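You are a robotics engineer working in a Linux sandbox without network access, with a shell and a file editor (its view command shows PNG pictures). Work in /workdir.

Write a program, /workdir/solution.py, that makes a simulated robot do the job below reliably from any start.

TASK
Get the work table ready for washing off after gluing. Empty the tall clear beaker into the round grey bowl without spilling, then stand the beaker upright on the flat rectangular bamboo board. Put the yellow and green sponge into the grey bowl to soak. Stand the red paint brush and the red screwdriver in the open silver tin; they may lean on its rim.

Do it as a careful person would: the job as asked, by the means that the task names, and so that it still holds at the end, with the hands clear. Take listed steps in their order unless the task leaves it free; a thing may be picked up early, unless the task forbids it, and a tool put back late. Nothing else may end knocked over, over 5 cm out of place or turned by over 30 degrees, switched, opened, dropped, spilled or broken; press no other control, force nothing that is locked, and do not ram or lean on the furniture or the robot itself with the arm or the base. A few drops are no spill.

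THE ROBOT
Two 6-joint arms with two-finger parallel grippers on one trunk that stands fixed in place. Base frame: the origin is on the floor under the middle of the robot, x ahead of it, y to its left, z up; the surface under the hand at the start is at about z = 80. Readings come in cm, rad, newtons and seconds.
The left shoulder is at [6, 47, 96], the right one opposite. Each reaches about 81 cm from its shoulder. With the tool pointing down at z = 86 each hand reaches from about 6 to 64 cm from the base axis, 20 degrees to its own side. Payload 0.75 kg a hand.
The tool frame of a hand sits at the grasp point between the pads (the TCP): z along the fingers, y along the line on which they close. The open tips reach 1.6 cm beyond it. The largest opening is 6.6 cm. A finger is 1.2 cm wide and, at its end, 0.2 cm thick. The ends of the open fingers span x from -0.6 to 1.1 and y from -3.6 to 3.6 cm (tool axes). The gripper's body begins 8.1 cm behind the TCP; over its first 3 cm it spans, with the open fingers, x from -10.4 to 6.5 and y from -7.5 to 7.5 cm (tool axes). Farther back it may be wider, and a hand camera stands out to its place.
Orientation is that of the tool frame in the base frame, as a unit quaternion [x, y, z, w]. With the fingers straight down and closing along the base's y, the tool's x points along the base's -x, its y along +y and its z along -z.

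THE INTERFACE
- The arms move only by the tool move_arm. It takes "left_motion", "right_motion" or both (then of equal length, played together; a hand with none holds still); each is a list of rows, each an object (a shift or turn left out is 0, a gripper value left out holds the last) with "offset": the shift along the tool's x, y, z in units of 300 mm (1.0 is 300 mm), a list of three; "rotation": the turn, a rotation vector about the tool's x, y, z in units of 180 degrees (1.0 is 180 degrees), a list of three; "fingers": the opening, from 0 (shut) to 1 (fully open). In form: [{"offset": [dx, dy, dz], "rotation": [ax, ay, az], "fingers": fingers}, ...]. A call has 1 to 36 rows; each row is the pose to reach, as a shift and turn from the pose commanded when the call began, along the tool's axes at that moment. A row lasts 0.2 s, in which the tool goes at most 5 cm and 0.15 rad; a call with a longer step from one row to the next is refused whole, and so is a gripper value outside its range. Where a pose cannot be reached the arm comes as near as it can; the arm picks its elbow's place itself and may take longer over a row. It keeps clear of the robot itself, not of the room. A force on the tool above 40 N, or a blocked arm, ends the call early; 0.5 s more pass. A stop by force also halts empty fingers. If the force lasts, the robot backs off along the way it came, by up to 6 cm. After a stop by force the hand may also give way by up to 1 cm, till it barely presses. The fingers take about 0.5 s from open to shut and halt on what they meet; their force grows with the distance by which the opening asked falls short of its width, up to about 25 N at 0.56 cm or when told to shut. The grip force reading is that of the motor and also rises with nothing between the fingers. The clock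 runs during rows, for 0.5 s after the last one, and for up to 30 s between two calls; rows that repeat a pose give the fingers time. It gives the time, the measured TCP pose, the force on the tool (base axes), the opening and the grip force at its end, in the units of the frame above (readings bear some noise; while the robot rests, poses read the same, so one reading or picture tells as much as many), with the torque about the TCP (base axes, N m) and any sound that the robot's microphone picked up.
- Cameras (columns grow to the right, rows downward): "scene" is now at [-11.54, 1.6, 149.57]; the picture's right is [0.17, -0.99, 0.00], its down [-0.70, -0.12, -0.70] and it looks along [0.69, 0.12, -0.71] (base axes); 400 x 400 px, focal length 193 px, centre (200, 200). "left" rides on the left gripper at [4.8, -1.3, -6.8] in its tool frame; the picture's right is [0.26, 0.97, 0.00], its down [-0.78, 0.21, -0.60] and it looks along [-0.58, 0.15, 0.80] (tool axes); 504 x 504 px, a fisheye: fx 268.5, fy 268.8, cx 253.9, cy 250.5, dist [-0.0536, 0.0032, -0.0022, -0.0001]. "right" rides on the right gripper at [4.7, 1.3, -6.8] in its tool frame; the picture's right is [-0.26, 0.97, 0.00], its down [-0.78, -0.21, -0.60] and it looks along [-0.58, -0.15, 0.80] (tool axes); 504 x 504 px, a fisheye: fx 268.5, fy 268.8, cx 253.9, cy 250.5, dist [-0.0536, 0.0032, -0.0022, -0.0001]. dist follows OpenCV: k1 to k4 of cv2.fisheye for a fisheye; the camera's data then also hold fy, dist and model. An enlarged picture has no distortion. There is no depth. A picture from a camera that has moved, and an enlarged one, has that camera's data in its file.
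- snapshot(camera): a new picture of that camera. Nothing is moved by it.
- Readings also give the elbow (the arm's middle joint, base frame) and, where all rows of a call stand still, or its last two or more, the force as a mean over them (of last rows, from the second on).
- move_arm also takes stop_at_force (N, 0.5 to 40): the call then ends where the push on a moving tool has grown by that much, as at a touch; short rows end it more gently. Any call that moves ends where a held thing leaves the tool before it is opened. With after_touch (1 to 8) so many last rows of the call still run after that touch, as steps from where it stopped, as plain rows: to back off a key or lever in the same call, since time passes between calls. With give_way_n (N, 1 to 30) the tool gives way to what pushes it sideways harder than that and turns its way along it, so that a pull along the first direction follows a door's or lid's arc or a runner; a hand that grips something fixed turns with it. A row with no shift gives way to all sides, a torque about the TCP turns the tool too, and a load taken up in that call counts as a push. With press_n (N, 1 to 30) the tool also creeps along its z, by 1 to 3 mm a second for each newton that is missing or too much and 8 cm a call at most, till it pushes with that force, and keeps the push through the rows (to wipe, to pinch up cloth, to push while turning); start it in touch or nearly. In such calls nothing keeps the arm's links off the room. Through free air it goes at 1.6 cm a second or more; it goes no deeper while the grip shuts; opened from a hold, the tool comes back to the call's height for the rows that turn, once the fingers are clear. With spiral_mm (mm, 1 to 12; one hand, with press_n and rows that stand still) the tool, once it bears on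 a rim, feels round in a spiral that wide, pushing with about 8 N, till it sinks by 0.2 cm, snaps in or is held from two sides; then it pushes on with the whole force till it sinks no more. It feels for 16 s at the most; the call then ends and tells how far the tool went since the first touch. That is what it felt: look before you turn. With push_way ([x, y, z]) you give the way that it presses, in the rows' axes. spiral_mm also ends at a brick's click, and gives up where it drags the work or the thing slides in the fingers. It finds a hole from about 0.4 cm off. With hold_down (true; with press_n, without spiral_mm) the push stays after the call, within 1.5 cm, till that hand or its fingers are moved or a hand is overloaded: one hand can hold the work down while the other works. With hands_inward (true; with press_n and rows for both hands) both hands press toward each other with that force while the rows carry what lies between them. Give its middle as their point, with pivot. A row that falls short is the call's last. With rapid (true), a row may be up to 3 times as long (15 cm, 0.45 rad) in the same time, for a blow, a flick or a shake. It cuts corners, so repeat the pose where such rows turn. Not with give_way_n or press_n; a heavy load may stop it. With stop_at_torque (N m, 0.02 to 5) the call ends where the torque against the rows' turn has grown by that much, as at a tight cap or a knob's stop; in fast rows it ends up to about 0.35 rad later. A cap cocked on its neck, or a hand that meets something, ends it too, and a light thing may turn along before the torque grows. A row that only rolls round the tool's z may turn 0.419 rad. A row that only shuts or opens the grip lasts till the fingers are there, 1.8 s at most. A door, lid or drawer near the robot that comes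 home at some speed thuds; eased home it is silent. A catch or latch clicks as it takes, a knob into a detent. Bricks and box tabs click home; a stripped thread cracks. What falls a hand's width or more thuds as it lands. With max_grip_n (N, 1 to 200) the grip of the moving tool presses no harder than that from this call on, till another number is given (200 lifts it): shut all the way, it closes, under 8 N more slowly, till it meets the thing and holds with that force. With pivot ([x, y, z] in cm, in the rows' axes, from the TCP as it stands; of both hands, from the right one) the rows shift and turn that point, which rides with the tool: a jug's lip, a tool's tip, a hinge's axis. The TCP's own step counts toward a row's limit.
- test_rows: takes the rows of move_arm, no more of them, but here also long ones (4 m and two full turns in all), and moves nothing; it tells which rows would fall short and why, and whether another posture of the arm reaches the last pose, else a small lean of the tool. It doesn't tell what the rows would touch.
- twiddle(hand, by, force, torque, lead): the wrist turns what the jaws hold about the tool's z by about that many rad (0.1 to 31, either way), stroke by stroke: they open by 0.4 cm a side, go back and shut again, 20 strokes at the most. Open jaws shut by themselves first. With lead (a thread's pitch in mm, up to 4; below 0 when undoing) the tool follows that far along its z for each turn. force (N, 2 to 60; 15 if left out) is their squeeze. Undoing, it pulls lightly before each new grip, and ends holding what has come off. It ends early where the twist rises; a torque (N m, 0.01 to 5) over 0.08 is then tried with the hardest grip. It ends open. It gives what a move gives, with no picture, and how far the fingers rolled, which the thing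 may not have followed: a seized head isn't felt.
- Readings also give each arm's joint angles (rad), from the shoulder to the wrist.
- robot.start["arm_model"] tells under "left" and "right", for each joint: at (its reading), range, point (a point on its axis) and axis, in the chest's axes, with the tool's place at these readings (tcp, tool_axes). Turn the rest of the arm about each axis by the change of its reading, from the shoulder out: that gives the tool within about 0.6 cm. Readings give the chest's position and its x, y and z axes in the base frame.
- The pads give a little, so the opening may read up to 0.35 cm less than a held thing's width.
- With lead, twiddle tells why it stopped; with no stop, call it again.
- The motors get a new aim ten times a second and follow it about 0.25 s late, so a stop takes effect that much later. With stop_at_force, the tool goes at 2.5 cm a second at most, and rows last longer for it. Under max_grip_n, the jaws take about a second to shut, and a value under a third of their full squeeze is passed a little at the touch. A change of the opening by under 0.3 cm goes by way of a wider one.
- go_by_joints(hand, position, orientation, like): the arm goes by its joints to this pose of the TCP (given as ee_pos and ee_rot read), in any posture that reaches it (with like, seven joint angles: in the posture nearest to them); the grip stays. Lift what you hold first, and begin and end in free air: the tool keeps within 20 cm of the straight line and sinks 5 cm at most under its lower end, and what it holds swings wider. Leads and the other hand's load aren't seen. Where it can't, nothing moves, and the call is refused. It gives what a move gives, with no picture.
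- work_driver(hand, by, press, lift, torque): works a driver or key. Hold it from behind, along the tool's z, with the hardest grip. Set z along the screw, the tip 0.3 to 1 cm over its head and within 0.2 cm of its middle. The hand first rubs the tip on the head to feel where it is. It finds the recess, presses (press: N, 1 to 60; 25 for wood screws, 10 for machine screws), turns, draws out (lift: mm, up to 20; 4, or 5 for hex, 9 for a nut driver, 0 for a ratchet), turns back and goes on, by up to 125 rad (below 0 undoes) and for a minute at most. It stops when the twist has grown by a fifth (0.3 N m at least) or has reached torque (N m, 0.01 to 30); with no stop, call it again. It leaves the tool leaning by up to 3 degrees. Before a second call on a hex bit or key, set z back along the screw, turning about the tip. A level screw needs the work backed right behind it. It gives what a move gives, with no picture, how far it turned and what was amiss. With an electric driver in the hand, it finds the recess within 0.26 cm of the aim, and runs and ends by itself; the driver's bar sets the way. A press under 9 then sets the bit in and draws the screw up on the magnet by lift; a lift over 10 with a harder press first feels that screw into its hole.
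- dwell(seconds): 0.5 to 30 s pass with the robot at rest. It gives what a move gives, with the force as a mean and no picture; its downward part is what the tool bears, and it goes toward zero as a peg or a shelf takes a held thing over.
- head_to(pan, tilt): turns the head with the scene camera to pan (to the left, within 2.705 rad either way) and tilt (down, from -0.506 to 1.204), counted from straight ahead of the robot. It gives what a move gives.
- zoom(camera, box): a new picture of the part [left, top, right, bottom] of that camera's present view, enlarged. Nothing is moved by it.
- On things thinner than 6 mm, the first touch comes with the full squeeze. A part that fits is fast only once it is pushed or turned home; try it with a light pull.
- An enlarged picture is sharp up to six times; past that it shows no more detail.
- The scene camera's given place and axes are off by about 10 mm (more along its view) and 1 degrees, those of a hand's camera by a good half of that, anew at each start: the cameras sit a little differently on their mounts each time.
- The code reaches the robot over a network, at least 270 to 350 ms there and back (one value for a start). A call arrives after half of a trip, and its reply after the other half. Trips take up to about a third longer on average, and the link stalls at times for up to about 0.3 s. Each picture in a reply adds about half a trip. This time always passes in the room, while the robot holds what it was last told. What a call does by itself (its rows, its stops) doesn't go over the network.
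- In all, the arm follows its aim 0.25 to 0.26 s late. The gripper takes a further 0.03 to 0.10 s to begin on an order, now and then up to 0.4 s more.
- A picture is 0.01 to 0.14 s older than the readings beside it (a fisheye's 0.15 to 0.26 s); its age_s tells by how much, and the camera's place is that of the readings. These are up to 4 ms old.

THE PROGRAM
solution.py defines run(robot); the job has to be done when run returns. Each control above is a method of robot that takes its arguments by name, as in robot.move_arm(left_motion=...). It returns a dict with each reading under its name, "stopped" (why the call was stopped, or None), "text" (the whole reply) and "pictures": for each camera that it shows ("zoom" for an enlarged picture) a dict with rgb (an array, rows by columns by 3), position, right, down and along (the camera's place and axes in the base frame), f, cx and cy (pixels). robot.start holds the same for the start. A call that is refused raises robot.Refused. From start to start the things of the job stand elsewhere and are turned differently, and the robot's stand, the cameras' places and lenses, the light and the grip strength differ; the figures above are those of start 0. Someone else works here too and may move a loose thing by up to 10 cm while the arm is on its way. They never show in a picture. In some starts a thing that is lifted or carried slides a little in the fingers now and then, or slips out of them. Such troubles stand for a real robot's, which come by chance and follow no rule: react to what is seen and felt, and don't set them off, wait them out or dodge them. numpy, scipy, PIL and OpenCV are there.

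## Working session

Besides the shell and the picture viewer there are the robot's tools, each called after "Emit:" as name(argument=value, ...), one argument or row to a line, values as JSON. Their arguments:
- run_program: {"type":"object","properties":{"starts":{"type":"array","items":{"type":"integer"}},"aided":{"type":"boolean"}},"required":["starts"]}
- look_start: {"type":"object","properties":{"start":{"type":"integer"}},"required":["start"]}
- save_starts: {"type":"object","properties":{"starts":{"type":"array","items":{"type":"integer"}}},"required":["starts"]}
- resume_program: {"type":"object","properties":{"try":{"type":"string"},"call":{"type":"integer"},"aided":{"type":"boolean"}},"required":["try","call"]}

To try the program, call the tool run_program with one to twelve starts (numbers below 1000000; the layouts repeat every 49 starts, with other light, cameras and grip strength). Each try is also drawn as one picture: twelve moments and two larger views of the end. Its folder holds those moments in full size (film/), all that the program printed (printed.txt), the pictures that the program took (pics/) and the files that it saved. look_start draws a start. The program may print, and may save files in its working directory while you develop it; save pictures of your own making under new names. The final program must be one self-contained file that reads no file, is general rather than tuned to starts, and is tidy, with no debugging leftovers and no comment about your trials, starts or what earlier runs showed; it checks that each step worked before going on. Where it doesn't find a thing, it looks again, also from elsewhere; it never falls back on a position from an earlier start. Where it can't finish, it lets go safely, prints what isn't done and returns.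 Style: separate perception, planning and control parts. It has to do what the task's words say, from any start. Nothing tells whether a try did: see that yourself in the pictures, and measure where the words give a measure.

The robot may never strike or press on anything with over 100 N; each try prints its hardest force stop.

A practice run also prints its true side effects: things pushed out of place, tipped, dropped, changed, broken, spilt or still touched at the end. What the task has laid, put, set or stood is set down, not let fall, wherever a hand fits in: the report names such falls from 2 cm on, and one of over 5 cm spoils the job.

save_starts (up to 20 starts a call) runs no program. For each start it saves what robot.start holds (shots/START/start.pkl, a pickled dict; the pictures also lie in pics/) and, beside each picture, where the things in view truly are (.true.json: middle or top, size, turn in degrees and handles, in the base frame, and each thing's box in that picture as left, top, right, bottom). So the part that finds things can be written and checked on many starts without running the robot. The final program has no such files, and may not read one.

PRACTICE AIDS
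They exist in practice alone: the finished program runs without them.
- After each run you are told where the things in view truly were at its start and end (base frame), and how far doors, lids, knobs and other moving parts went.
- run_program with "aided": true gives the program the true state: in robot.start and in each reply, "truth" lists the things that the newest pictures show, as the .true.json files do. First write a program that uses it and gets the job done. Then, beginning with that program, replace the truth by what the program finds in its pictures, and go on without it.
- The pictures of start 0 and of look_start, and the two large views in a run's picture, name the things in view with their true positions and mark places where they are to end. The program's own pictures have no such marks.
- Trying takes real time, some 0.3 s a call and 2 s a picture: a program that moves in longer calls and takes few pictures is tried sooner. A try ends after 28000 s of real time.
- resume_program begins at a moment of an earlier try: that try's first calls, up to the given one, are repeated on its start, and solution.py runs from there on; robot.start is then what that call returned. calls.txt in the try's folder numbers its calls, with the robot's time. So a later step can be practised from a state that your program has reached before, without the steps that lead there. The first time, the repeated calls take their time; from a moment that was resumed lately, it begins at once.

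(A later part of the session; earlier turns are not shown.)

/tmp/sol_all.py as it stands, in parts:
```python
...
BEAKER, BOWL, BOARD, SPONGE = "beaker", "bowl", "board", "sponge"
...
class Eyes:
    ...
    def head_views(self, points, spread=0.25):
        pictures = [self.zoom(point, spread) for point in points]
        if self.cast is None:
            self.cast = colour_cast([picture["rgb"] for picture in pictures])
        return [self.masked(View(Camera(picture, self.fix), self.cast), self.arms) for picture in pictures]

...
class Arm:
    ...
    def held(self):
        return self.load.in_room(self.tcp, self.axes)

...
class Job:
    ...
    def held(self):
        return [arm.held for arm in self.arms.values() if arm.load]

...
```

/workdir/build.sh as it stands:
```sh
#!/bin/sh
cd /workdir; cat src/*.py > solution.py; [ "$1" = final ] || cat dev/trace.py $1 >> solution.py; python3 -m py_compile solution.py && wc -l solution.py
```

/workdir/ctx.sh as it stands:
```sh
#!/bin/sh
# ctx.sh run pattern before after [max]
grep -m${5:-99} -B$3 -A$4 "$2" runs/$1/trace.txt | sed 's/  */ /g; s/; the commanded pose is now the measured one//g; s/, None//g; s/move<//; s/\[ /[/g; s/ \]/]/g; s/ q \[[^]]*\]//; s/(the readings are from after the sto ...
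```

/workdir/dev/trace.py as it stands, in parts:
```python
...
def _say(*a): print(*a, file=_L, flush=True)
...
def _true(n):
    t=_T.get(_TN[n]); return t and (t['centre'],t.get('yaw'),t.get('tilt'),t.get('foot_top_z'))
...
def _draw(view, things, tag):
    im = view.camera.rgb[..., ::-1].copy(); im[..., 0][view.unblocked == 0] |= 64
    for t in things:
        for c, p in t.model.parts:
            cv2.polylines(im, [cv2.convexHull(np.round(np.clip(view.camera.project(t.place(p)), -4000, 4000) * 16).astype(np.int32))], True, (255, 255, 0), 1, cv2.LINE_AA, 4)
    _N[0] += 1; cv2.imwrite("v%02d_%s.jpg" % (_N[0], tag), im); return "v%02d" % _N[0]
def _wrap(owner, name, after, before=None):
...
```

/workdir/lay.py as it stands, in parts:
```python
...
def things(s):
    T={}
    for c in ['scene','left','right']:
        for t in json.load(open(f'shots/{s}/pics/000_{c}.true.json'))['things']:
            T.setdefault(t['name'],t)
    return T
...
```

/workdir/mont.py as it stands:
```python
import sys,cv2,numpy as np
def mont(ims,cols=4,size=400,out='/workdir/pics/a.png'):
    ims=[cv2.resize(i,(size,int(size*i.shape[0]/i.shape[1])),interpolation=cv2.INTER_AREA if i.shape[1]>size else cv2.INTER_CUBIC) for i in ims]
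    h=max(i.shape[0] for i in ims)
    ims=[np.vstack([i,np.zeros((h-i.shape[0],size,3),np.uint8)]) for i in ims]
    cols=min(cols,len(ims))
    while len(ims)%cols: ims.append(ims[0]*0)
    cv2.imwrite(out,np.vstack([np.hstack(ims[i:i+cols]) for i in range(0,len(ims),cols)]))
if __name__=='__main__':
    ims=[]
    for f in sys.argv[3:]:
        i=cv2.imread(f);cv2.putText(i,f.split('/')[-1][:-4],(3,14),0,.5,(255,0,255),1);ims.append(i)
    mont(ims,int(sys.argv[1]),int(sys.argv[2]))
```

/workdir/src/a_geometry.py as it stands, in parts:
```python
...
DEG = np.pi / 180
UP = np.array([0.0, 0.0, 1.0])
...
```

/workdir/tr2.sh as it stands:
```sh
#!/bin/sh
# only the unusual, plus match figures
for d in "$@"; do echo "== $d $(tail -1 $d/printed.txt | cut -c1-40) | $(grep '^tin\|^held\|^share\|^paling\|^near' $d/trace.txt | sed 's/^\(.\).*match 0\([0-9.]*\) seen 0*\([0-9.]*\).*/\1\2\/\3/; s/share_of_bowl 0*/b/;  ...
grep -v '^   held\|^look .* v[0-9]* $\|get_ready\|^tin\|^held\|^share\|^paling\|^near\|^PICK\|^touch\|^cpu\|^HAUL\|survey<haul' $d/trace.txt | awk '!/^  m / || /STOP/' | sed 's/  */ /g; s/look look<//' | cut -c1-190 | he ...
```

Emit:
run_program(
  starts=[3011,3012,3013,3014,3015,3016,3017,3018,3019,3020,3021,3022],
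)

```text
start 3011: the program ran to its end; ended at 318 s after 166 calls; force stops 0; side effects: none; picture: runs/054_start3011/film.png
truly, at the start (base frame, cm): tall plastic beaker middle [38.2, 26.9, 86.0], turned -80.0 degrees; grey water bowl middle [55.0, 25.0, 83.0], turned -90.0 degrees; bamboo panel middle [50.6, 44.3, 80.9], turned 9.0 degrees; sponge middle [49.2, 8.6, 81.6]; paint brush middle [38.6, -6.0, 80.6], turned -128.0 degrees; brush tin middle [52.6, -18.3, 84.2], turned -125.0 degrees; red screwdriver middle [46.0, -35.9, 81.1], turned -135.0 degrees
truly, at the end (base frame, cm): tall plastic beaker middle [50.7, 44.4, 87.9], turned -64.0 degrees; grey water bowl middle [55.0, 25.0, 83.0], turned -90.0 degrees; bamboo panel middle [50.6, 44.3, 80.9], turned 9.0 degrees; sponge middle [55.2, 24.0, 82.0]; paint brush middle [55.7, -16.8, 87.9], turned -154.0 degrees; brush tin middle [53.4, -17.9, 84.2], turned -124.0 degrees; red screwdriver middle [53.5, -18.2, 86.5], turned -156.0 degrees; long trigger clamp jaw middle [26.3, 77.9, 107.8], slid to 44.48 (shut 0.0, open 61.0); front parallel clamp handle middle [31.3, 67.7, 84.4], turned to 0.0 degrees (shut -2880.0, open 2880.0)
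truly, parts that move: long trigger clamp trigger turns from 0 (shut) to 22 (open) degrees: -0 at the start, -0 to -0 on the way, -0 at the end; front parallel clamp handle turns from -2880 (shut) to 2880 (open) degrees: 0 at the start, 0 to 0 on the way, 0 at the end; long trigger clamp jaw slides from 0 (shut) to 610 (open) mm: 444.8 at the start, 444.8 to 444.8 on the way, 444.8 at the end; green trigger clamp jaw slides from 0 (shut) to 150 (open) mm: 120 at the start, 120 to 120 on the way, 120 at the end; green trigger clamp release button slides from 0 (shut) to 5 (open) mm: -0 at the start, -0 to -0 on the way, -0 at the end; green trigger clamp trigger turns from 0 (shut) to 22 (open) degrees: -0 at the start, -0 to -0 on the way, -0 at the end; vice jaw slides from 0 (shut) to 80 (open) mm: -0 at the start, -0 to -0 on the way, -0 at the end
The job is done.

start 3012: the program ran to its end; ended at 334 s after 166 calls; force stops 0; side effects: none; picture: runs/054_start3012/film.png
truly, at the start (base frame, cm): tall plastic beaker middle [38.8, 15.9, 86.0], turned -91.0 degrees; grey water bowl middle [60.0, 20.0, 83.0], turned -90.0 degrees; bamboo panel middle [43.8, 39.6, 80.9], turned 177.0 degrees; sponge middle [45.8, 2.6, 81.6]; paint brush middle [45.4, -19.1, 80.6], turned 39.0 degrees; brush tin middle [58.0, -14.0, 84.2], turned -90.0 degrees; grey sander stand middle [76.7, 171.6, 37.5], turned -90.0 degrees; red screwdriver middle [39.3, -33.0, 81.1], turned -135.0 degrees
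truly, at the end (base frame, cm): tall plastic beaker middle [44.0, 38.5, 87.9], turned -46.0 degrees; grey water bowl middle [60.2, 20.3, 83.0], turned -91.0 degrees; bamboo panel middle [43.8, 39.6, 80.9], turned 177.0 degrees; sponge middle [60.6, 20.0, 82.0]; paint brush middle [60.8, -12.0, 88.0], turned -142.0 degrees; brush tin middle [58.8, -13.5, 84.2], turned -89.0 degrees; grey sander stand middle [76.7, 171.6, 37.5], turned -90.0 degrees; red screwdriver middle [59.4, -14.4, 86.5], turned -161.0 degrees; long trigger clamp release button middle [31.3, 66.7, 108.1], slid to -0.0 (shut 0.0, open 0.5); long trigger clamp jaw middle [31.3, 72.9, 107.8], slid to 44.48 (shut 0.0, open 61.0); front parallel clamp handle middle [36.3, 62.7, 84.4], turned to 0.0 degrees (shut -2880.0, open 2880.0); side parallel clamp jaw middle [27.0, 72.4, 88.6], slid to 62.63 (shut 0.0, open 66.0)
truly, parts that move: long trigger clamp trigger turns from 0 (shut) to 22 (open) degrees: -0 at the start, -0 to -0 on the way, -0 at the end; long trigger clamp jaw slides from 0 (shut) to 610 (open) mm: 444.8 at the start, 444.8 to 444.8 on the way, 444.8 at the end; front parallel clamp handle turns from -2880 (shut) to 2880 (open) degrees: 0 at the start, 0 to 0 on the way, 0 at the end; side parallel clamp release button slides from 0 (shut) to 5 (open) mm: -0 at the start, -0 to -0 on the way, -0 at the end; front parallel clamp release button slides from 0 (shut) to 5 (open) mm: -0 at the start, -0 to -0 on the way, -0 at the end; side parallel clamp jaw slides from 0 (shut) to 660 (open) mm: 626.3 at the start, 626.3 to 626.3 on the way, 626.3 at the end; long trigger clamp release button slides from 0 (shut) to 5 (open) mm: -0 at the start, -0 to -0 on the way, -0 at the end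; green trigger clamp jaw slides from 0 (shut) to 150 (open) mm: 120 at the start, 120 to 120 on the way, 120 at the end
The job is done.

start 3013: the program ran to its end; ended at 306 s after 169 calls; force stops 0; side effects: spilled 4 ml or g; something was spilt; picture: runs/054_start3013/film.png
truly, at the start (base frame, cm): tall plastic beaker middle [35.1, 18.8, 86.0], turned 68.0 degrees; grey water bowl middle [55.0, 25.0, 83.0], turned -90.0 degrees; bamboo panel middle [35.4, 36.3, 80.9], turned 88.0 degrees; sponge middle [49.9, 8.5, 81.6]; paint brush middle [46.2, -17.3, 80.6], turned 11.0 degrees; brush tin middle [45.6, -7.4, 84.2], turned -140.0 degrees; red screwdriver middle [54.6, -36.1, 81.1], turned -71.0 degrees
truly, at the end (base frame, cm): tall plastic beaker middle [35.0, 35.1, 87.9], turned 95.0 degrees; grey water bowl middle [55.1, 25.2, 83.0], turned -91.0 degrees; bamboo panel middle [35.4, 36.3, 80.9], turned 88.0 degrees; sponge middle [55.4, 24.4, 82.0]; paint brush middle [47.8, -4.8, 87.9], turned -130.0 degrees; brush tin middle [46.3, -6.8, 84.2], turned -138.0 degrees; red screwdriver middle [46.9, -7.5, 86.5], turned -151.0 degrees; front parallel clamp handle middle [31.3, 67.7, 84.4], turned to 0.0 degrees (shut -2880.0, open 2880.0)
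truly, parts that move: long trigger clamp jaw slides from 0 (shut) to 610 (open) mm: 444.8 at the start, 444.8 to 444.8 on the way, 444.8 at the end; front parallel clamp handle turns from -2880 (shut) to 2880 (open) degrees: 0 at the start, 0 to 0 on the way, 0 at the end; green trigger clamp jaw slides from 0 (shut) to 150 (open) mm: 120 at the start, 120 to 120 on the way, 120 at the end; green trigger clamp trigger turns from 0 (shut) to 22 (open) degrees: -0 at the start, -0 to -0 on the way, -0 at the end; green trigger clamp release button slides from 0 (shut) to 5 (open) mm: -0 at the start, -0 to -0 on the way, -0 at the end; front parallel clamp release button slides from 0 (shut) to 5 (open) mm: -0 at the start, -0 to -0 on the way, -0 at the end; vice jaw slides from 0 (shut) to 80 (open) mm: -0 at the start, -0 to -0 on the way, -0 at the end
The job is done.

start 3014: the program ran to its end; ended at 379 s after 203 calls; force stops 1, the hardest at 40 N; side effects: none; picture: runs/054_start3014/film.png
truly, at the start (base frame, cm): tall plastic beaker middle [39.9, 26.4, 86.0], turned 61.0 degrees; grey water bowl middle [55.0, 30.0, 83.0], turned -90.0 degrees; bamboo panel middle [43.0, 45.0, 80.9], turned 0.0 degrees; sponge middle [33.7, 11.4, 81.6]; paint brush middle [42.4, -4.8, 80.6], turned -18.0 degrees; brush tin middle [50.6, 6.3, 84.2], turned -161.0 degrees; red screwdriver middle [48.7, -18.3, 81.1], turned -59.0 degrees
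truly, at the end (base frame, cm): tall plastic beaker middle [43.3, 45.1, 87.9], turned 86.0 degrees; grey water bowl middle [55.0, 30.0, 83.0], turned -90.0 degrees; bamboo panel middle [43.0, 45.0, 80.9], turned 0.0 degrees; sponge middle [54.9, 29.2, 82.0]; paint brush middle [52.7, 7.9, 87.9], turned -142.0 degrees; brush tin middle [50.7, 6.4, 84.2], turned -161.0 degrees; red screwdriver middle [50.1, 7.0, 86.4], turned -118.0 degrees
truly, parts that move: green trigger clamp jaw slides from 0 (shut) to 150 (open) mm: 120 at the start, 120 to 120 on the way, 120 at the end; green trigger clamp trigger turns from 0 (shut) to 22 (open) degrees: -0 at the start, -0 to -0 on the way, -0 at the end; green trigger clamp release button slides from 0 (shut) to 5 (open) mm: -0 at the start, -0 to -0 on the way, -0 at the end; front parallel clamp handle turns from -2880 (shut) to 2880 (open) degrees: 0 at the start, 0 to 0 on the way, 0 at the end; front parallel clamp release button slides from 0 (shut) to 5 (open) mm: -0 at the start, -0 to -0 on the way, -0 at the end
Trouble: the fingers shut without the paint brush between them.
The job is done.

start 3015: the program ran to its end; ended at 347 s after 182 calls; force stops 0; side effects: none; picture: runs/054_start3015/film.png
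truly, at the start (base frame, cm): tall plastic beaker middle [35.4, 16.0, 86.0], turned -111.0 degrees; grey water bowl middle [55.0, 30.0, 83.0], turned -90.0 degrees; bamboo panel middle [43.0, 45.0, 80.9], turned 0.0 degrees; sponge middle [50.1, 11.3, 81.6]; paint brush middle [36.0, -11.6, 80.6], turned 118.0 degrees; brush tin middle [53.6, -1.3, 84.2], turned -7.0 degrees; red screwdriver middle [51.5, -24.7, 81.1], turned 129.0 degrees
truly, at the end (base frame, cm): tall plastic beaker middle [43.1, 45.0, 87.9], turned -67.0 degrees; grey water bowl middle [55.0, 29.9, 83.0], turned -90.0 degrees; bamboo panel middle [43.0, 45.0, 80.9], turned 0.0 degrees; sponge middle [54.3, 29.5, 82.0]; paint brush middle [56.1, 0.4, 87.9], turned -144.0 degrees; brush tin middle [54.0, -1.0, 84.2], turned -7.0 degrees; red screwdriver middle [53.4, -0.4, 86.4], turned -119.0 degrees
truly, parts that move: green trigger clamp jaw slides from 0 (shut) to 150 (open) mm: 120 at the start, 120 to 120 on the way, 120 at the end; green trigger clamp trigger turns from 0 (shut) to 22 (open) degrees: -0 at the start, -0 to -0 on the way, -0 at the end; green trigger clamp release button slides from 0 (shut) to 5 (open) mm: -0 at the start, -0 to -0 on the way, -0 at the end; front parallel clamp handle turns from -2880 (shut) to 2880 (open) degrees: 0 at the start, 0 to 0 on the way, 0 at the end; front parallel clamp release button slides from 0 (shut) to 5 (open) mm: -0 at the start, -0 to -0 on the way, -0 at the end; vice jaw slides from 0 (shut) to 80 (open) mm: -0 at the start, -0 to -0 on the way, -0 at the end; drill switch turns from -12 (shut) to 12 (open) degrees: -12 at the start, -12 to -12 on the way, -12 at the end; drill chuck turns from 0 (shut) to 360 (open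) degrees: 0 at the start, 0 to 0 on the way, 0 at the end
The job is done.

start 3016: the program ran to its end; ended at 305 s after 170 calls; force stops 0; side effects: none; picture: runs/054_start3016/film.png
truly, at the start (base frame, cm): tall plastic beaker middle [41.4, 22.5, 86.0], turned -98.0 degrees; grey water bowl middle [55.0, 25.0, 83.0], turned -90.0 degrees; bamboo panel middle [41.1, 44.4, 80.9], turned 82.0 degrees; sponge middle [37.6, 5.2, 81.6]; paint brush middle [37.2, -7.8, 80.6], turned 142.0 degrees; brush tin middle [51.5, -8.6, 84.2], turned -73.0 degrees; red screwdriver middle [48.9, -35.0, 81.1], turned -114.0 degrees; maple glue block middle [62.0, 5.0, 81.6], turned 0.0 degrees
truly, at the end (base frame, cm): tall plastic beaker middle [41.1, 44.4, 87.9], turned -75.0 degrees; grey water bowl middle [55.0, 25.0, 83.0], turned -90.0 degrees; bamboo panel middle [41.1, 44.4, 80.9], turned 82.0 degrees; sponge middle [55.4, 25.1, 82.0]; paint brush middle [53.9, -6.4, 87.9], turned -133.0 degrees; brush tin middle [52.2, -8.1, 84.2], turned -72.0 degrees; red screwdriver middle [52.9, -8.9, 86.5], turned -153.0 degrees; front parallel clamp handle middle [31.3, 67.7, 84.4], turned to 0.0 degrees (shut -2880.0, open 2880.0)
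truly, parts that move: long trigger clamp trigger turns from 0 (shut) to 22 (open) degrees: -0 at the start, -0 to -0 on the way, -0 at the end; front parallel clamp handle turns from -2880 (shut) to 2880 (open) degrees: 0 at the start, 0 to 0 on the way, 0 at the end; green trigger clamp jaw slides from 0 (shut) to 150 (open) mm: 120 at the start, 120 to 120 on the way, 120 at the end; green trigger clamp trigger turns from 0 (shut) to 22 (open) degrees: -0 at the start, -0 to -0 on the way, -0 at the end; green trigger clamp release button slides from 0 (shut) to 5 (open) mm: -0 at the start, -0 to -0 on the way, -0 at the end; front parallel clamp release button slides from 0 (shut) to 5 (open) mm: -0 at the start, -0 to -0 on the way, -0 at the end; front parallel clamp jaw slides from 0 (shut) to 600 (open) mm: 444.9 at the start, 444.9 to 444.9 on the way, 444.9 at the end
The job is done.

start 3017: the program ran to its end; ended at 337 s after 176 calls; force stops 0; side effects: none; picture: runs/054_start3017/film.png
truly, at the start (base frame, cm): tall plastic beaker middle [35.9, 29.7, 86.0], turned -15.0 degrees; grey water bowl middle [55.0, 30.0, 83.0], turned -90.0 degrees; bamboo panel middle [44.0, 49.1, 80.9], turned -155.0 degrees; sponge middle [46.6, 1.2, 81.6]; paint brush middle [33.8, 0.2, 80.6], turned 67.0 degrees; brush tin middle [51.7, -13.0, 84.2], turned -133.0 degrees; red screwdriver middle [43.3, -27.2, 81.1], turned 169.0 degrees; green trigger clamp middle [68.5, 34.0, 81.7], turned -90.0 degrees; front parallel clamp handle middle [31.3, 72.7, 84.4], turned to 0.0 degrees (shut -2880.0, open 2880.0); green trigger clamp jaw middle [73.2, 29.3, 81.4], slid to 12.0 (shut 0.0, open 15.0)
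truly, at the end (base frame, cm): tall plastic beaker middle [43.8, 48.4, 87.9], turned 19.0 degrees; grey water bowl middle [55.0, 30.0, 83.0], turned -90.0 degrees; bamboo panel middle [44.0, 49.1, 80.9], turned -155.0 degrees; sponge middle [54.9, 28.8, 82.0]; paint brush middle [54.4, -11.1, 88.0], turned -145.0 degrees; brush tin middle [52.4, -12.6, 84.2], turned -132.0 degrees; red screwdriver middle [52.5, -12.9, 86.5], turned -155.0 degrees
truly, parts that move: front parallel clamp handle turns from -2880 (shut) to 2880 (open) degrees: 0 at the start, 0 to 0 on the way, 0 at the end; green trigger clamp jaw slides from 0 (shut) to 150 (open) mm: 120 at the start, 120 to 120 on the way, 120 at the end; green trigger clamp trigger turns from 0 (shut) to 22 (open) degrees: -0 at the start, -0 to -0 on the way, -0 at the end; green trigger clamp release button slides from 0 (shut) to 5 (open) mm: -0 at the start, -0 to -0 on the way, -0 at the end; front parallel clamp release button slides from 0 (shut) to 5 (open) mm: -0 at the start, -0 to -0 on the way, -0 at the end; vice jaw slides from 0 (shut) to 80 (open) mm: -0 at the start, -0 to -0 on the way, -0 at the end
The job is done.

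start 3018: the program ran to its end; ended at 367 s after 205 calls; force stops 0; side effects: none; picture: runs/054_start3018/film.png
truly, at the start (base frame, cm): tall plastic beaker middle [34.1, 16.2, 86.0], turned -174.0 degrees; grey water bowl middle [55.0, 20.0, 83.0], turned -90.0 degrees; bamboo panel middle [38.8, 37.5, 80.9], turned 93.0 degrees; sponge middle [40.9, 3.3, 81.6]; paint brush middle [36.2, -28.8, 80.6], turned -56.0 degrees; brush tin middle [51.3, -12.3, 84.2], turned -43.0 degrees; grey sander stand middle [71.8, 171.6, 37.5], turned -90.0 degrees; red screwdriver middle [52.9, -44.3, 81.1], turned -55.0 degrees; short walnut brace middle [65.0, -32.0, 81.5], turned -74.0 degrees; blue shop rag middle [70.1, -49.3, 80.1], its own corners [[58.3, -40.7, 80.1], [60.9, -60.0, 80.1], [80.4, -57.5, 80.2], [77.9, -38.3, 80.2]], 100% lying open
truly, at the end (base frame, cm): tall plastic beaker middle [39.0, 38.1, 87.9], turned -155.0 degrees; grey water bowl middle [55.0, 20.0, 83.0], turned -90.0 degrees; bamboo panel middle [38.8, 37.5, 80.9], turned 93.0 degrees; sponge middle [54.7, 18.9, 82.0]; paint brush middle [54.0, -10.5, 87.9], turned -145.0 degrees; brush tin middle [52.1, -11.8, 84.2], turned -41.0 degrees; grey sander stand middle [71.8, 171.6, 37.5], turned -90.0 degrees; red screwdriver middle [51.9, -12.0, 86.6], turned -138.0 degrees; long trigger clamp release button middle [26.9, 66.4, 108.1], slid to -0.0 (shut 0.0, open 0.5); long trigger clamp trigger middle [26.9, 68.3, 112.8], turned to -0.0 degrees (shut 0.0, open 22.0); long trigger clamp jaw middle [26.8, 72.5, 107.8], slid to 44.48 (shut 0.0, open 61.0); front parallel clamp handle middle [31.9, 62.4, 84.4], turned to 0.0 degrees (shut -2880.0, open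 2880.0); side parallel clamp jaw middle [22.5, 72.0, 88.6], slid to 62.63 (shut 0.0, open 66.0)
truly, parts that move: long trigger clamp trigger turns from 0 (shut) to 22 (open) degrees: -0 at the start, -0 to -0 on the way, -0 at the end; long trigger clamp jaw slides from 0 (shut) to 610 (open) mm: 444.8 at the start, 444.8 to 444.8 on the way, 444.8 at the end; front parallel clamp handle turns from -2880 (shut) to 2880 (open) degrees: 0 at the start, 0 to 0 on the way, 0 at the end; front parallel clamp release button slides from 0 (shut) to 5 (open) mm: -0 at the start, -0 to -0 on the way, -0 at the end; side parallel clamp release button slides from 0 (shut) to 5 (open) mm: -0 at the start, -0 to -0 on the way, -0 at the end; side parallel clamp jaw slides from 0 (shut) to 660 (open) mm: 626.3 at the start, 626.3 to 626.3 on the way, 626.3 at the end; long trigger clamp release button slides from 0 (shut) to 5 (open) mm: -0 at the start, -0 to -0 on the way, -0 at the end; green trigger clamp jaw slides from 0 (shut) to 150 (open) mm: 120 at the start, 120 to 120 on the way, 120 at the end
Trouble: the screwdriver is no longer between the fingers.
The job is done.

start 3019: the program ran to its end; ended at 319 s after 174 calls; force stops 0; side effects: none; picture: runs/054_start3019/film.png
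truly, at the start (base frame, cm): tall plastic beaker middle [38.7, 30.7, 86.0], turned 172.0 degrees; grey water bowl middle [55.0, 30.0, 83.0], turned -90.0 degrees; bamboo panel middle [43.0, 45.0, 80.9], turned 0.0 degrees; sponge middle [43.6, 12.2, 81.6]; paint brush middle [37.2, -12.6, 80.6], turned 69.0 degrees; brush tin middle [49.7, -2.0, 84.2], turned 52.0 degrees; grey sander stand middle [71.8, 181.6, 37.5], turned -90.0 degrees; red screwdriver middle [42.6, -25.7, 81.1], turned 170.0 degrees
truly, at the end (base frame, cm): tall plastic beaker middle [43.2, 44.9, 87.9], turned -169.0 degrees; grey water bowl middle [55.0, 30.0, 83.0], turned -90.0 degrees; bamboo panel middle [43.0, 45.0, 80.9], turned 0.0 degrees; sponge middle [55.2, 30.1, 82.0]; paint brush middle [51.7, 0.3, 87.7], turned -130.0 degrees; brush tin middle [50.2, -1.4, 84.2], turned 52.0 degrees; grey sander stand middle [71.8, 181.6, 37.5], turned -90.0 degrees; red screwdriver middle [50.2, -1.9, 86.7], turned -139.0 degrees
truly, parts that move: green trigger clamp jaw slides from 0 (shut) to 150 (open) mm: 120 at the start, 120 to 120 on the way, 120 at the end; green trigger clamp trigger turns from 0 (shut) to 22 (open) degrees: -0 at the start, -0 to -0 on the way, -0 at the end; green trigger clamp release button slides from 0 (shut) to 5 (open) mm: -0 at the start, -0 to -0 on the way, -0 at the end; front parallel clamp handle turns from -2880 (shut) to 2880 (open) degrees: 0 at the start, 0 to 0 on the way, 0 at the end; front parallel clamp release button slides from 0 (shut) to 5 (open) mm: -0 at the start, -0 to -0 on the way, -0 at the end
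The job is done.

start 3020: the program ran to its end; ended at 361 s after 181 calls; force stops 0; side effects: none; picture: runs/054_start3020/film.png
truly, at the start (base frame, cm): tall plastic beaker middle [43.8, 30.1, 86.0], turned -178.0 degrees; grey water bowl middle [60.0, 30.0, 83.0], turned -90.0 degrees; bamboo panel middle [44.8, 46.7, 80.9], turned 174.0 degrees; sponge middle [54.5, 9.2, 81.6]; paint brush middle [43.7, -5.2, 80.6], turned 31.0 degrees; brush tin middle [58.0, -7.2, 84.2], turned 116.0 degrees; grey sander stand middle [76.7, 181.6, 37.5], turned -90.0 degrees; red screwdriver middle [47.6, -20.1, 81.1], turned 8.0 degrees
truly, at the end (base frame, cm): tall plastic beaker middle [44.9, 46.5, 87.9], turned -155.0 degrees; grey water bowl middle [60.0, 30.0, 83.0], turned -90.0 degrees; bamboo panel middle [44.8, 46.7, 80.9], turned 174.0 degrees; sponge middle [60.2, 30.1, 82.0]; paint brush middle [60.4, -5.9, 87.9], turned -151.0 degrees; brush tin middle [58.2, -7.0, 84.2], turned 116.0 degrees; red screwdriver middle [58.1, -7.0, 86.6], turned -147.0 degrees
truly, parts that move: long trigger clamp trigger turns from 0 (shut) to 22 (open) degrees: -0 at the start, -0 to -0 on the way, -0 at the end; green trigger clamp jaw slides from 0 (shut) to 150 (open) mm: 120 at the start, 120 to 120 on the way, 120 at the end; green trigger clamp trigger turns from 0 (shut) to 22 (open) degrees: -0 at the start, -0 to -0 on the way, -0 at the end; green trigger clamp release button slides from 0 (shut) to 5 (open) mm: -0 at the start, -0 to -0 on the way, -0 at the end; front parallel clamp handle turns from -2880 (shut) to 2880 (open) degrees: 0 at the start, 0 to 0 on the way, 0 at the end; front parallel clamp release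 button slides from 0 (shut) to 5 (open) mm: -0 at the start, -0 to -0 on the way, -0 at the end; long trigger clamp jaw slides from 0 (shut) to 610 (open) mm: 444.8 at the start, 444.8 to 444.8 on the way, 444.8 at the end; front parallel clamp jaw slides from 0 (shut) to 600 (open) mm: 444.9 at the start, 444.9 to 444.9 on the way, 444.9 at the end
The job is done.

start 3021: the program ran to its end; ended at 313 s after 173 calls; force stops 0; side effects: none; picture: runs/054_start3021/film.png
truly, at the start (base frame, cm): tall plastic beaker middle [34.0, 30.1, 86.0], turned 15.0 degrees; grey water bowl middle [55.0, 30.0, 83.0], turned -90.0 degrees; bamboo panel middle [43.1, 49.3, 80.9], turned 13.0 degrees; sponge middle [39.3, 10.6, 81.6]; paint brush middle [39.8, -5.7, 80.6], turned -74.0 degrees; brush tin middle [50.4, -6.6, 84.2], turned 29.0 degrees; red screwdriver middle [52.3, -38.2, 81.1], turned -89.0 degrees; maple glue block middle [62.0, 10.0, 81.6], turned 0.0 degrees
truly, at the end (base frame, cm): tall plastic beaker middle [43.2, 49.2, 87.9], turned 43.0 degrees; grey water bowl middle [55.0, 30.0, 83.0], turned -90.0 degrees; bamboo panel middle [43.1, 49.3, 80.9], turned 13.0 degrees; sponge middle [55.0, 30.2, 82.0]; paint brush middle [52.7, -4.4, 87.8], turned -133.0 degrees; brush tin middle [51.1, -6.1, 84.2], turned 31.0 degrees; red screwdriver middle [51.8, -7.1, 86.6], turned -152.0 degrees
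truly, parts that move: green trigger clamp jaw slides from 0 (shut) to 150 (open) mm: 120 at the start, 120 to 120 on the way, 120 at the end; green trigger clamp trigger turns from 0 (shut) to 22 (open) degrees: -0 at the start, -0 to -0 on the way, -0 at the end; green trigger clamp release button slides from 0 (shut) to 5 (open) mm: -0 at the start, -0 to -0 on the way, -0 at the end; front parallel clamp handle turns from -2880 (shut) to 2880 (open) degrees: 0 at the start, 0 to 0 on the way, 0 at the end; front parallel clamp release button slides from 0 (shut) to 5 (open) mm: -0 at the start, -0 to -0 on the way, -0 at the end; vice jaw slides from 0 (shut) to 80 (open) mm: -0 at the start, -0 to -0 on the way, -0 at the end
The job is done.

start 3022: the program ran to its end; ended at 318 s after 169 calls; force stops 0; side effects: none; picture: runs/054_start3022/film.png
truly, at the start (base frame, cm): tall plastic beaker middle [41.0, 22.8, 86.0], turned 97.0 degrees; grey water bowl middle [55.0, 30.0, 83.0], turned -90.0 degrees; bamboo panel middle [42.3, 49.8, 80.9], turned -172.0 degrees; sponge middle [34.6, 10.0, 81.6]; paint brush middle [40.2, -1.4, 80.6], turned -163.0 degrees; brush tin middle [54.2, -6.9, 84.2], turned -3.0 degrees; grey sander stand middle [71.8, 181.6, 37.5], turned -90.0 degrees; red screwdriver middle [50.1, -23.2, 81.1], turned 19.0 degrees
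truly, at the end (base frame, cm): tall plastic beaker middle [42.5, 50.4, 87.9], turned 129.0 degrees; grey water bowl middle [55.0, 30.0, 83.0], turned -90.0 degrees; bamboo panel middle [42.3, 49.8, 80.9], turned -172.0 degrees; sponge middle [55.2, 29.7, 82.0]; paint brush middle [56.4, -5.1, 87.5], turned -140.0 degrees; brush tin middle [54.8, -6.4, 84.2], turned -4.0 degrees; grey sander stand middle [71.8, 181.6, 37.5], turned -90.0 degrees; red screwdriver middle [54.4, -6.9, 86.8], turned -145.0 degrees
truly, parts that move: long trigger clamp trigger turns from 0 (shut) to 22 (open) degrees: -0 at the start, -0 to -0 on the way, -0 at the end; green trigger clamp jaw slides from 0 (shut) to 150 (open) mm: 120 at the start, 120 to 120 on the way, 120 at the end; green trigger clamp trigger turns from 0 (shut) to 22 (open) degrees: -0 at the start, -0 to -0 on the way, -0 at the end; green trigger clamp release button slides from 0 (shut) to 5 (open) mm: -0 at the start, -0 to -0 on the way, -0 at the end; front parallel clamp handle turns from -2880 (shut) to 2880 (open) degrees: 0 at the start, 0 to 0 on the way, 0 at the end; front parallel clamp release button slides from 0 (shut) to 5 (open) mm: -0 at the start, -0 to -0 on the way, -0 at the end; long trigger clamp jaw slides from 0 (shut) to 610 (open) mm: 444.8 at the start, 444.8 to 444.8 on the way, 444.8 at the end
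The job is done.
```

```bash
cd /workdir; ./tr2.sh runs/054_*
```

```text
== runs/054_start3011 The job is done. | p.55 n.96/1.00 b.99 b1.0 h.77/.71 t.86/.56 h.89/.70 t.46/.46 t.73/.47 b1.0 p.54  cpu 16
== runs/054_start3012 The job is done. | p.48 n.98/1.00 b1.0 b1.0 h.60/.85 t.86/.54 h.73/.70 t.54/.49 t.58/.50 b1.0 p.47  cpu 22
== runs/054_start3013 The job is done. | p.47 n.97/1.00 n.98/1.00 b1.0 b1.0 h.70/.77 t.82/.58 h.87/.66 t.91/.57 t.66/.31 b1.0 p.46  cpu 17
== runs/054_start3014 The job is done. | p.52 n.97/1.00 n.96/.96 b1.0 b1.0 h.62/.87 t.76/.69 h.79/.56 h.78/.83 h.74/.71 t.88/.41 t.82/.49 b1.0 p.51  cpu 22
TROUBLE the fingers shut without the paint brush between them
 m r 172.8 open<recover [37.5 -3.2 81.7] err [-0.2 -0.32 0.14] F [ 7. 12. 1.] w 3.26 0.2 sp 54.2 STOP stopped in row 1 (right hand): the force on the tool passed 
survey<recover v24 [('paint brush', [48.9, -9.3, 80.6], -16)]
== runs/054_start3015 The job is done. | p.54 n.97/1.00 b1.0 b1.0 h.78/.76 t.84/.53 h.92/.68 t.83/.43 t.76/.39 b1.0 p.54  cpu 19
== runs/054_start3016 The job is done. | p.53 n.98/1.00 b1.0 b1.0 h.70/.76 t.84/.52 h.87/.61 t.71/.57 t.74/.37 b1.0 p.52  cpu 16
== runs/054_start3017 The job is done. | p.53 n.97/1.00 b1.0 b1.0 h.74/.84 t.81/.53 h.92/.68 t.77/.53 t.70/.42 b1.0 p.52  cpu 16
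weak paint brush v21 0.00 0.81
unmoved<pick_up v21 [('paint brush', [38.4, 3.6, 80.6], 67)]
== runs/054_start3018 The job is done. | p.48 n.98/1.00 b1.0 b1.0 h.79/.69 h.76/.67 t.86/.54 h.90/.67 h.90/.65 t.78/.45 t.73/.45 b1.0 p.48  cpu 22
TROUBLE the screwdriver is no longer between the fingers
survey<recover v37 [('screwdriver', [53.3, -44.3, 81.1], -52)]
== runs/054_start3019 The job is done. | p.5 n.97/1.00 n.98/1.00 b1.0 b1.0 h.64/.98 h.77/.87 t.80/.54 h.69/.82 t.85/.56 t.73/.49 b1.0 p.5  cpu 19
== runs/054_start3020 The job is done. | p.5 n.98/1.00 b.97 b.98 h.68/.72 t.86/.56 h.90/.57 t.83/.40 t.81/.42 b.98 p.49  cpu 22
== runs/054_start3021 The job is done. | p.53 n.99/1.00 b1.0 b1.0 h.80/.71 t.82/.53 h.91/.62 t.68/.57 t.76/.42 b1.0 p.51  cpu 16
== runs/054_start3022 The job is done. | p.48 n.98/1.00 n.96/1.00 b1.0 b1.0 h.73/.70 t.77/.53 h.85/.66 t.62/.57 t.67/.49 b1.0 p.47  cpu 16
```

```bash
cd /workdir; W=150 ./ctx.sh 054_start3013 "PICK beaker" 0 22 | grep -v ^look | sed -n '7,20p'; echo; grep -n "soak_sponge" runs/054_start3013/trace.txt | head -1; awk '/PICK sponge/,/PICK paint/' runs/054_start3013/trace.txt | grep -A30 "travel<bring" | sed 's/  */ /g; s/move<//' | cut -c1-150 | head -20; echo; W=150 ./ctx.sh 054_start3014 "TROUBLE" 7 3; python3 mont.py 3 500 runs/054_start3013/v1[5-9]_* runs/054_start3013/v20_*
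```

```text
 m l 25.3 shift<pick_up [38.4 16. 95.3] err [0.05 -0.18 0.06] F [-0. -0. -11.] w 0.38 27.0 sp 49.0 
 m l 26.9 pick_up<take [38.4 16. 100.5] err [0.03 -0.15 -0.02] F [2. -1. -10.] w 0.38 26.7 sp 51.2 
 m l 32.4 travel<bring [63.9 21. 102.2] err [0.02 0.18 -0.04] F [-13. 6. -2.] w 0.38 27.0 sp 55.0 
 m l 35.8 empty_beaker [62.4 21.6 99.3] err [-0.1 0.21 -0.28] F [20. -10. -4.] w 0.38 27.3 sp 46.5 
 m l 44.4 empty_beaker [59.3 23. 98.8] err [0.09 0.27 -0.35] F [4. -1. 5.] w 0.36 27.0 sp 38.7 
 m l 51.6 empty_beaker [55.9 24.6 101.] err [-0.01 0.12 -0.34] F [2. -3. 6.] w 0.32 27.1 sp 35.9 
 m l 54.4 empty_beaker [55.9 24.6 101.] err [-0.03 0.17 -0.42] F [1. -2. 6.] w 0.32 27.3 sp 35.9 
 m l 60.6 empty_beaker [63.9 21. 102.2] err [0.1 0.18 0.07] F [-23. 10. -7.] w 0.32 27.1 sp 54.9 
 m l 66.4 travel<bring [39.2 34.8 102.4] err [-0.05 0.27 0.18] F [2. -2. 6.] w 0.32 26.8 sp 44.0 
 m l 70.0 shift<let_go [39.3 34.6 96.4] err [0.03 0.12 -0.19] F [2. 1. 6.] w 0.32 26.8 sp 40.9 
 m l 71.8 shift<let_go [39.3 34.6 93.9] err [0.05 0.03 -0.19] F [2. 1. 7.] w 0.28 26.9 sp 39.8 

63:  m l 130.8 open<let_go<soak_sponge [55.6 24.7 83.8] err [-0.08  0.09 -0.26] F [-1.  0.  4.] w 6.08 1.5 sp 48.6   
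 m l 117.3 travel<bring [55.6 24.7 94.8] err [-0.09 0.13 0.22] F [ 22. -10. 0.] w 5.24 3.9 sp 51.2 
look look<unmoved<bring v17 
 m l 121.0 shift<let_go [55.6 24.7 88.8] err [ 0. 0.12 -0.06] F [ 3. -1. 8.] w 5.24 4.2 sp 49.6 
 m l 122.8 shift<let_go [55.6 24.7 86.3] err [-0.03 0.16 -0.07] F [ 3. -1. 6.] w 5.24 3.9 sp 49.0 
 m l 124.2 shift<let_go [55.6 24.7 85. ] err [-0.09 0.19 -0.13] F [ 3. -2. 6.] w 5.24 3.9 sp 48.7 
look look<stayed<let_go v18 
 m l 126.0 shift<touch_down [55.6 24.7 84.7] err [-0.12 0.19 -0.27] F [-3. 2. 4.] w 5.24 4.0 sp 48.7 
 m l 127.2 shift<touch_down [55.6 24.7 84.4] err [-0.06 0.18 -0.22] F [-1. -0. 4.] w 5.24 4.1 sp 48.7 
 m l 128.4 shift<touch_down [55.6 24.7 84.1] err [-0.01 0.14 -0.09] F [ 2. -1. 4.] w 5.24 3.8 sp 48.7 
 m l 129.6 shift<touch_down [55.6 24.7 83.8] err [-0.07 0.15 -0.26] F [-3. 0. 5.] w 5.24 4.0 sp 48.6 
touch 83.57 80.98
 m l 130.8 open<let_go<soak_sponge [55.6 24.7 83.8] err [-0.08 0.09 -0.26] F [-1. 0. 4.] w 6.08 1.5 sp 48.6 
 m l 132.2 open<let_go<soak_sponge [55.6 24.7 83.8] err [-0.08 0.1 -0.31] F [-11. 5. 3.] w 6.58 0.0 sp 48.7 
 m l 137.2 soak_sponge<put_away [55.6 24.7 94.8] err [0.06 0.02 0.36] F [ 0. -0. -10.] w 6.6 0.2 sp 51.4 
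look look<in_place<soak_sponge v19 
share_of_bowl 1.0
look look<in_place<confirm v20 
share_of_bowl 1.0
PICK paint brush right cost 0.4 lean [-0. 0.]

 m r 162.0 shift<touch_down [37.5 -3.2 82.] err [-0.18 -0.12 -0.19] F [-5. -8. 6.] w 4.4 0.1 sp 54.1 
 m r 163.2 shift<touch_down [37.5 -3.2 81.7] err [-0.17 -0.09 0.1] F [2. -1. 10.] w 4.35 0.0 sp 54.1 
 m r 164.5 shift<touch_down [37.5 -3.2 81.4] err [-0.16 -0.08 0.39] F [-5. -8. 12.] w 4.32 0.0 sp 54.1 
 m r 165.7 ease_off<touch_down<pick_up [37.5 -3.2 81.7] err [-0.16 -0.07 0.1] F [-10. -13. 8.] w 4.3 0.1 sp 54.1 
touch 81.79 None
 m r 167.8 grip<pick_up<take [37.5 -3.2 81.7] err [-0.2 0.08 0.03] F [-10. -14. 5.] w 0.0 17.1 sp 54.2 
 m r 169.0 grip<pick_up<take [37.5 -3.2 81.7] err [-0.19 0.08 0.03] F [-10. -13. 5.] w 0.0 17.2 sp 54.2 
TROUBLE the fingers shut without the paint brush between them
 m r 171.8 open<recover [37.5 -3.2 81.7] err [-0.23 -0.08 -0.] F [-4. -5. 10.] w 0.7 0.1 sp 54.1 
 m r 172.8 open<recover [37.5 -3.2 81.7] err [-0.2 -0.32 0.14] F [7. 12. 1.] w 3.26 0.2 sp 54.2 STOP stopped in row 1 (right hand): the force on the t
 m r 175.3 open<recover [37.5 -3.2 81.7] err [-0.04 0.03 0.14] F [-12. -17. 1.] w 4.36 0.1 sp 54.2 
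```

View /workdir/pics/a.png

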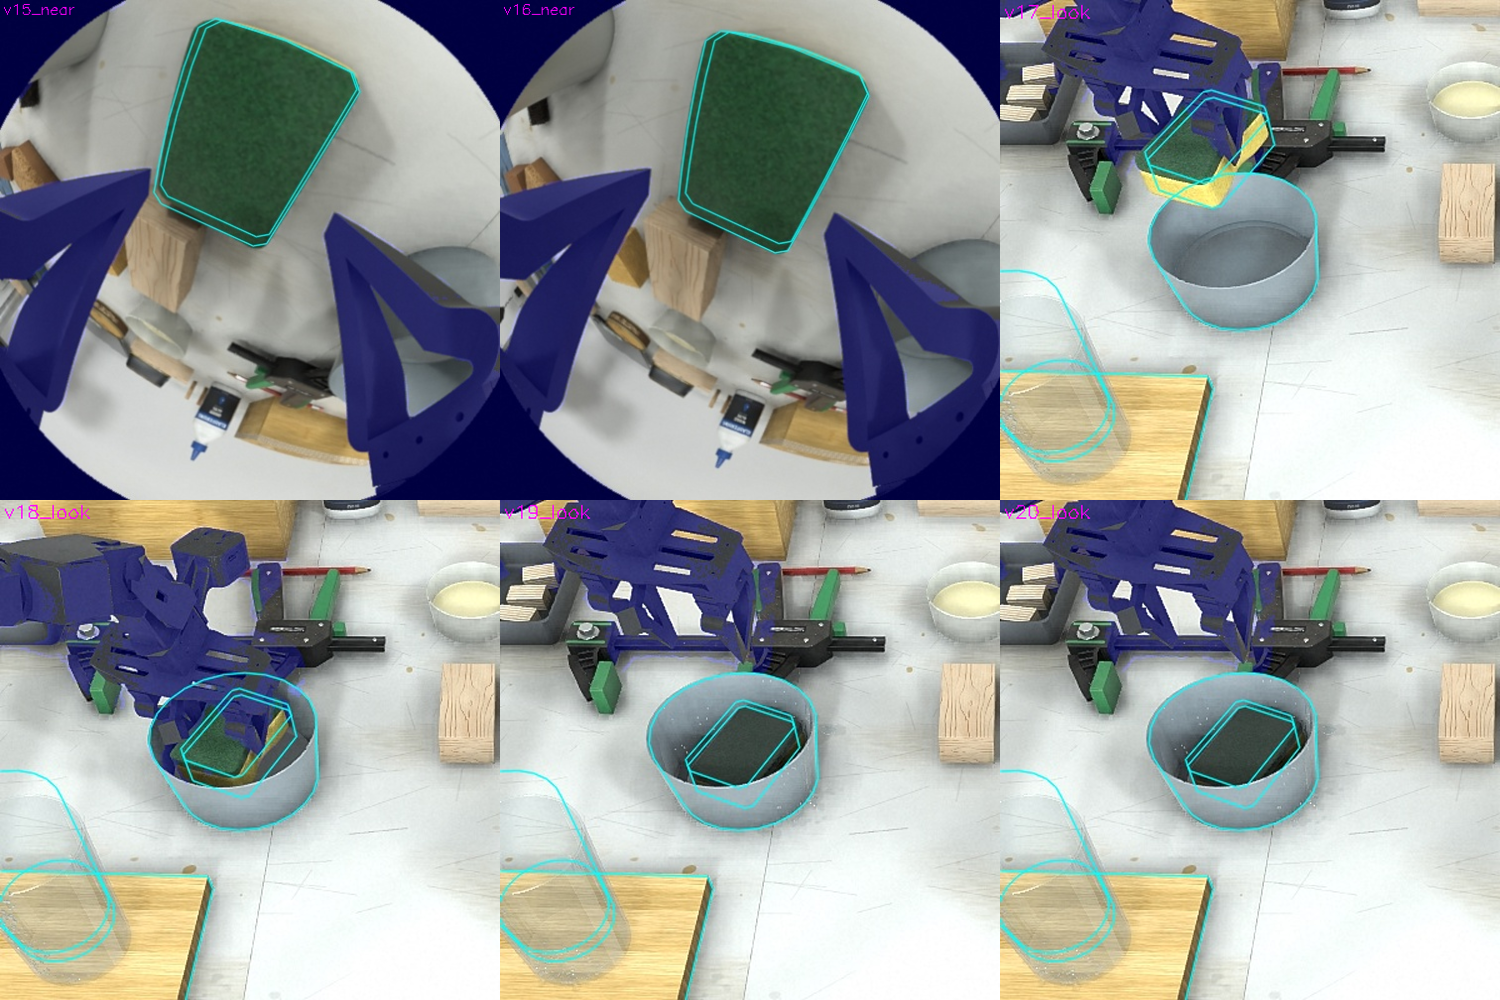

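```bash
cd /workdir; cat > dev/bowl_touch.py <<'EOF'

_pa = Job.put_away
Job.put_away = lambda s, n, h: n in (BEAKER, SPONGE) and _pa(s, n, h)
Job.look_over = lambda s: None
def _bt(r, s, reply, *a):
    _say("   BOWL", _true(BOWL), 'tcp', s.tcp.round(2), 'z', s.axes[:, 2].round(2), 'y', s.axes[:, 1].round(2), s.load and ('held', s.held.middle.round(1), round(s.held.yaw / DEG)))
_wrap(Arm, "arrived", _bt)
_J = []
_wrap(Job, "run", None, _J.append)
def _shot(*a):
    if _W[0] == SPONGE: _draw(_J[0].eyes.head_views([_J[0].scene.things[BOWL].middle + 3 * UP], 0.12)[0], [], "rel")
_wrap(Arm, "open", _shot, _shot)
EOF
./build.sh dev/bowl_touch.py
```

```text
1922 solution.py
```

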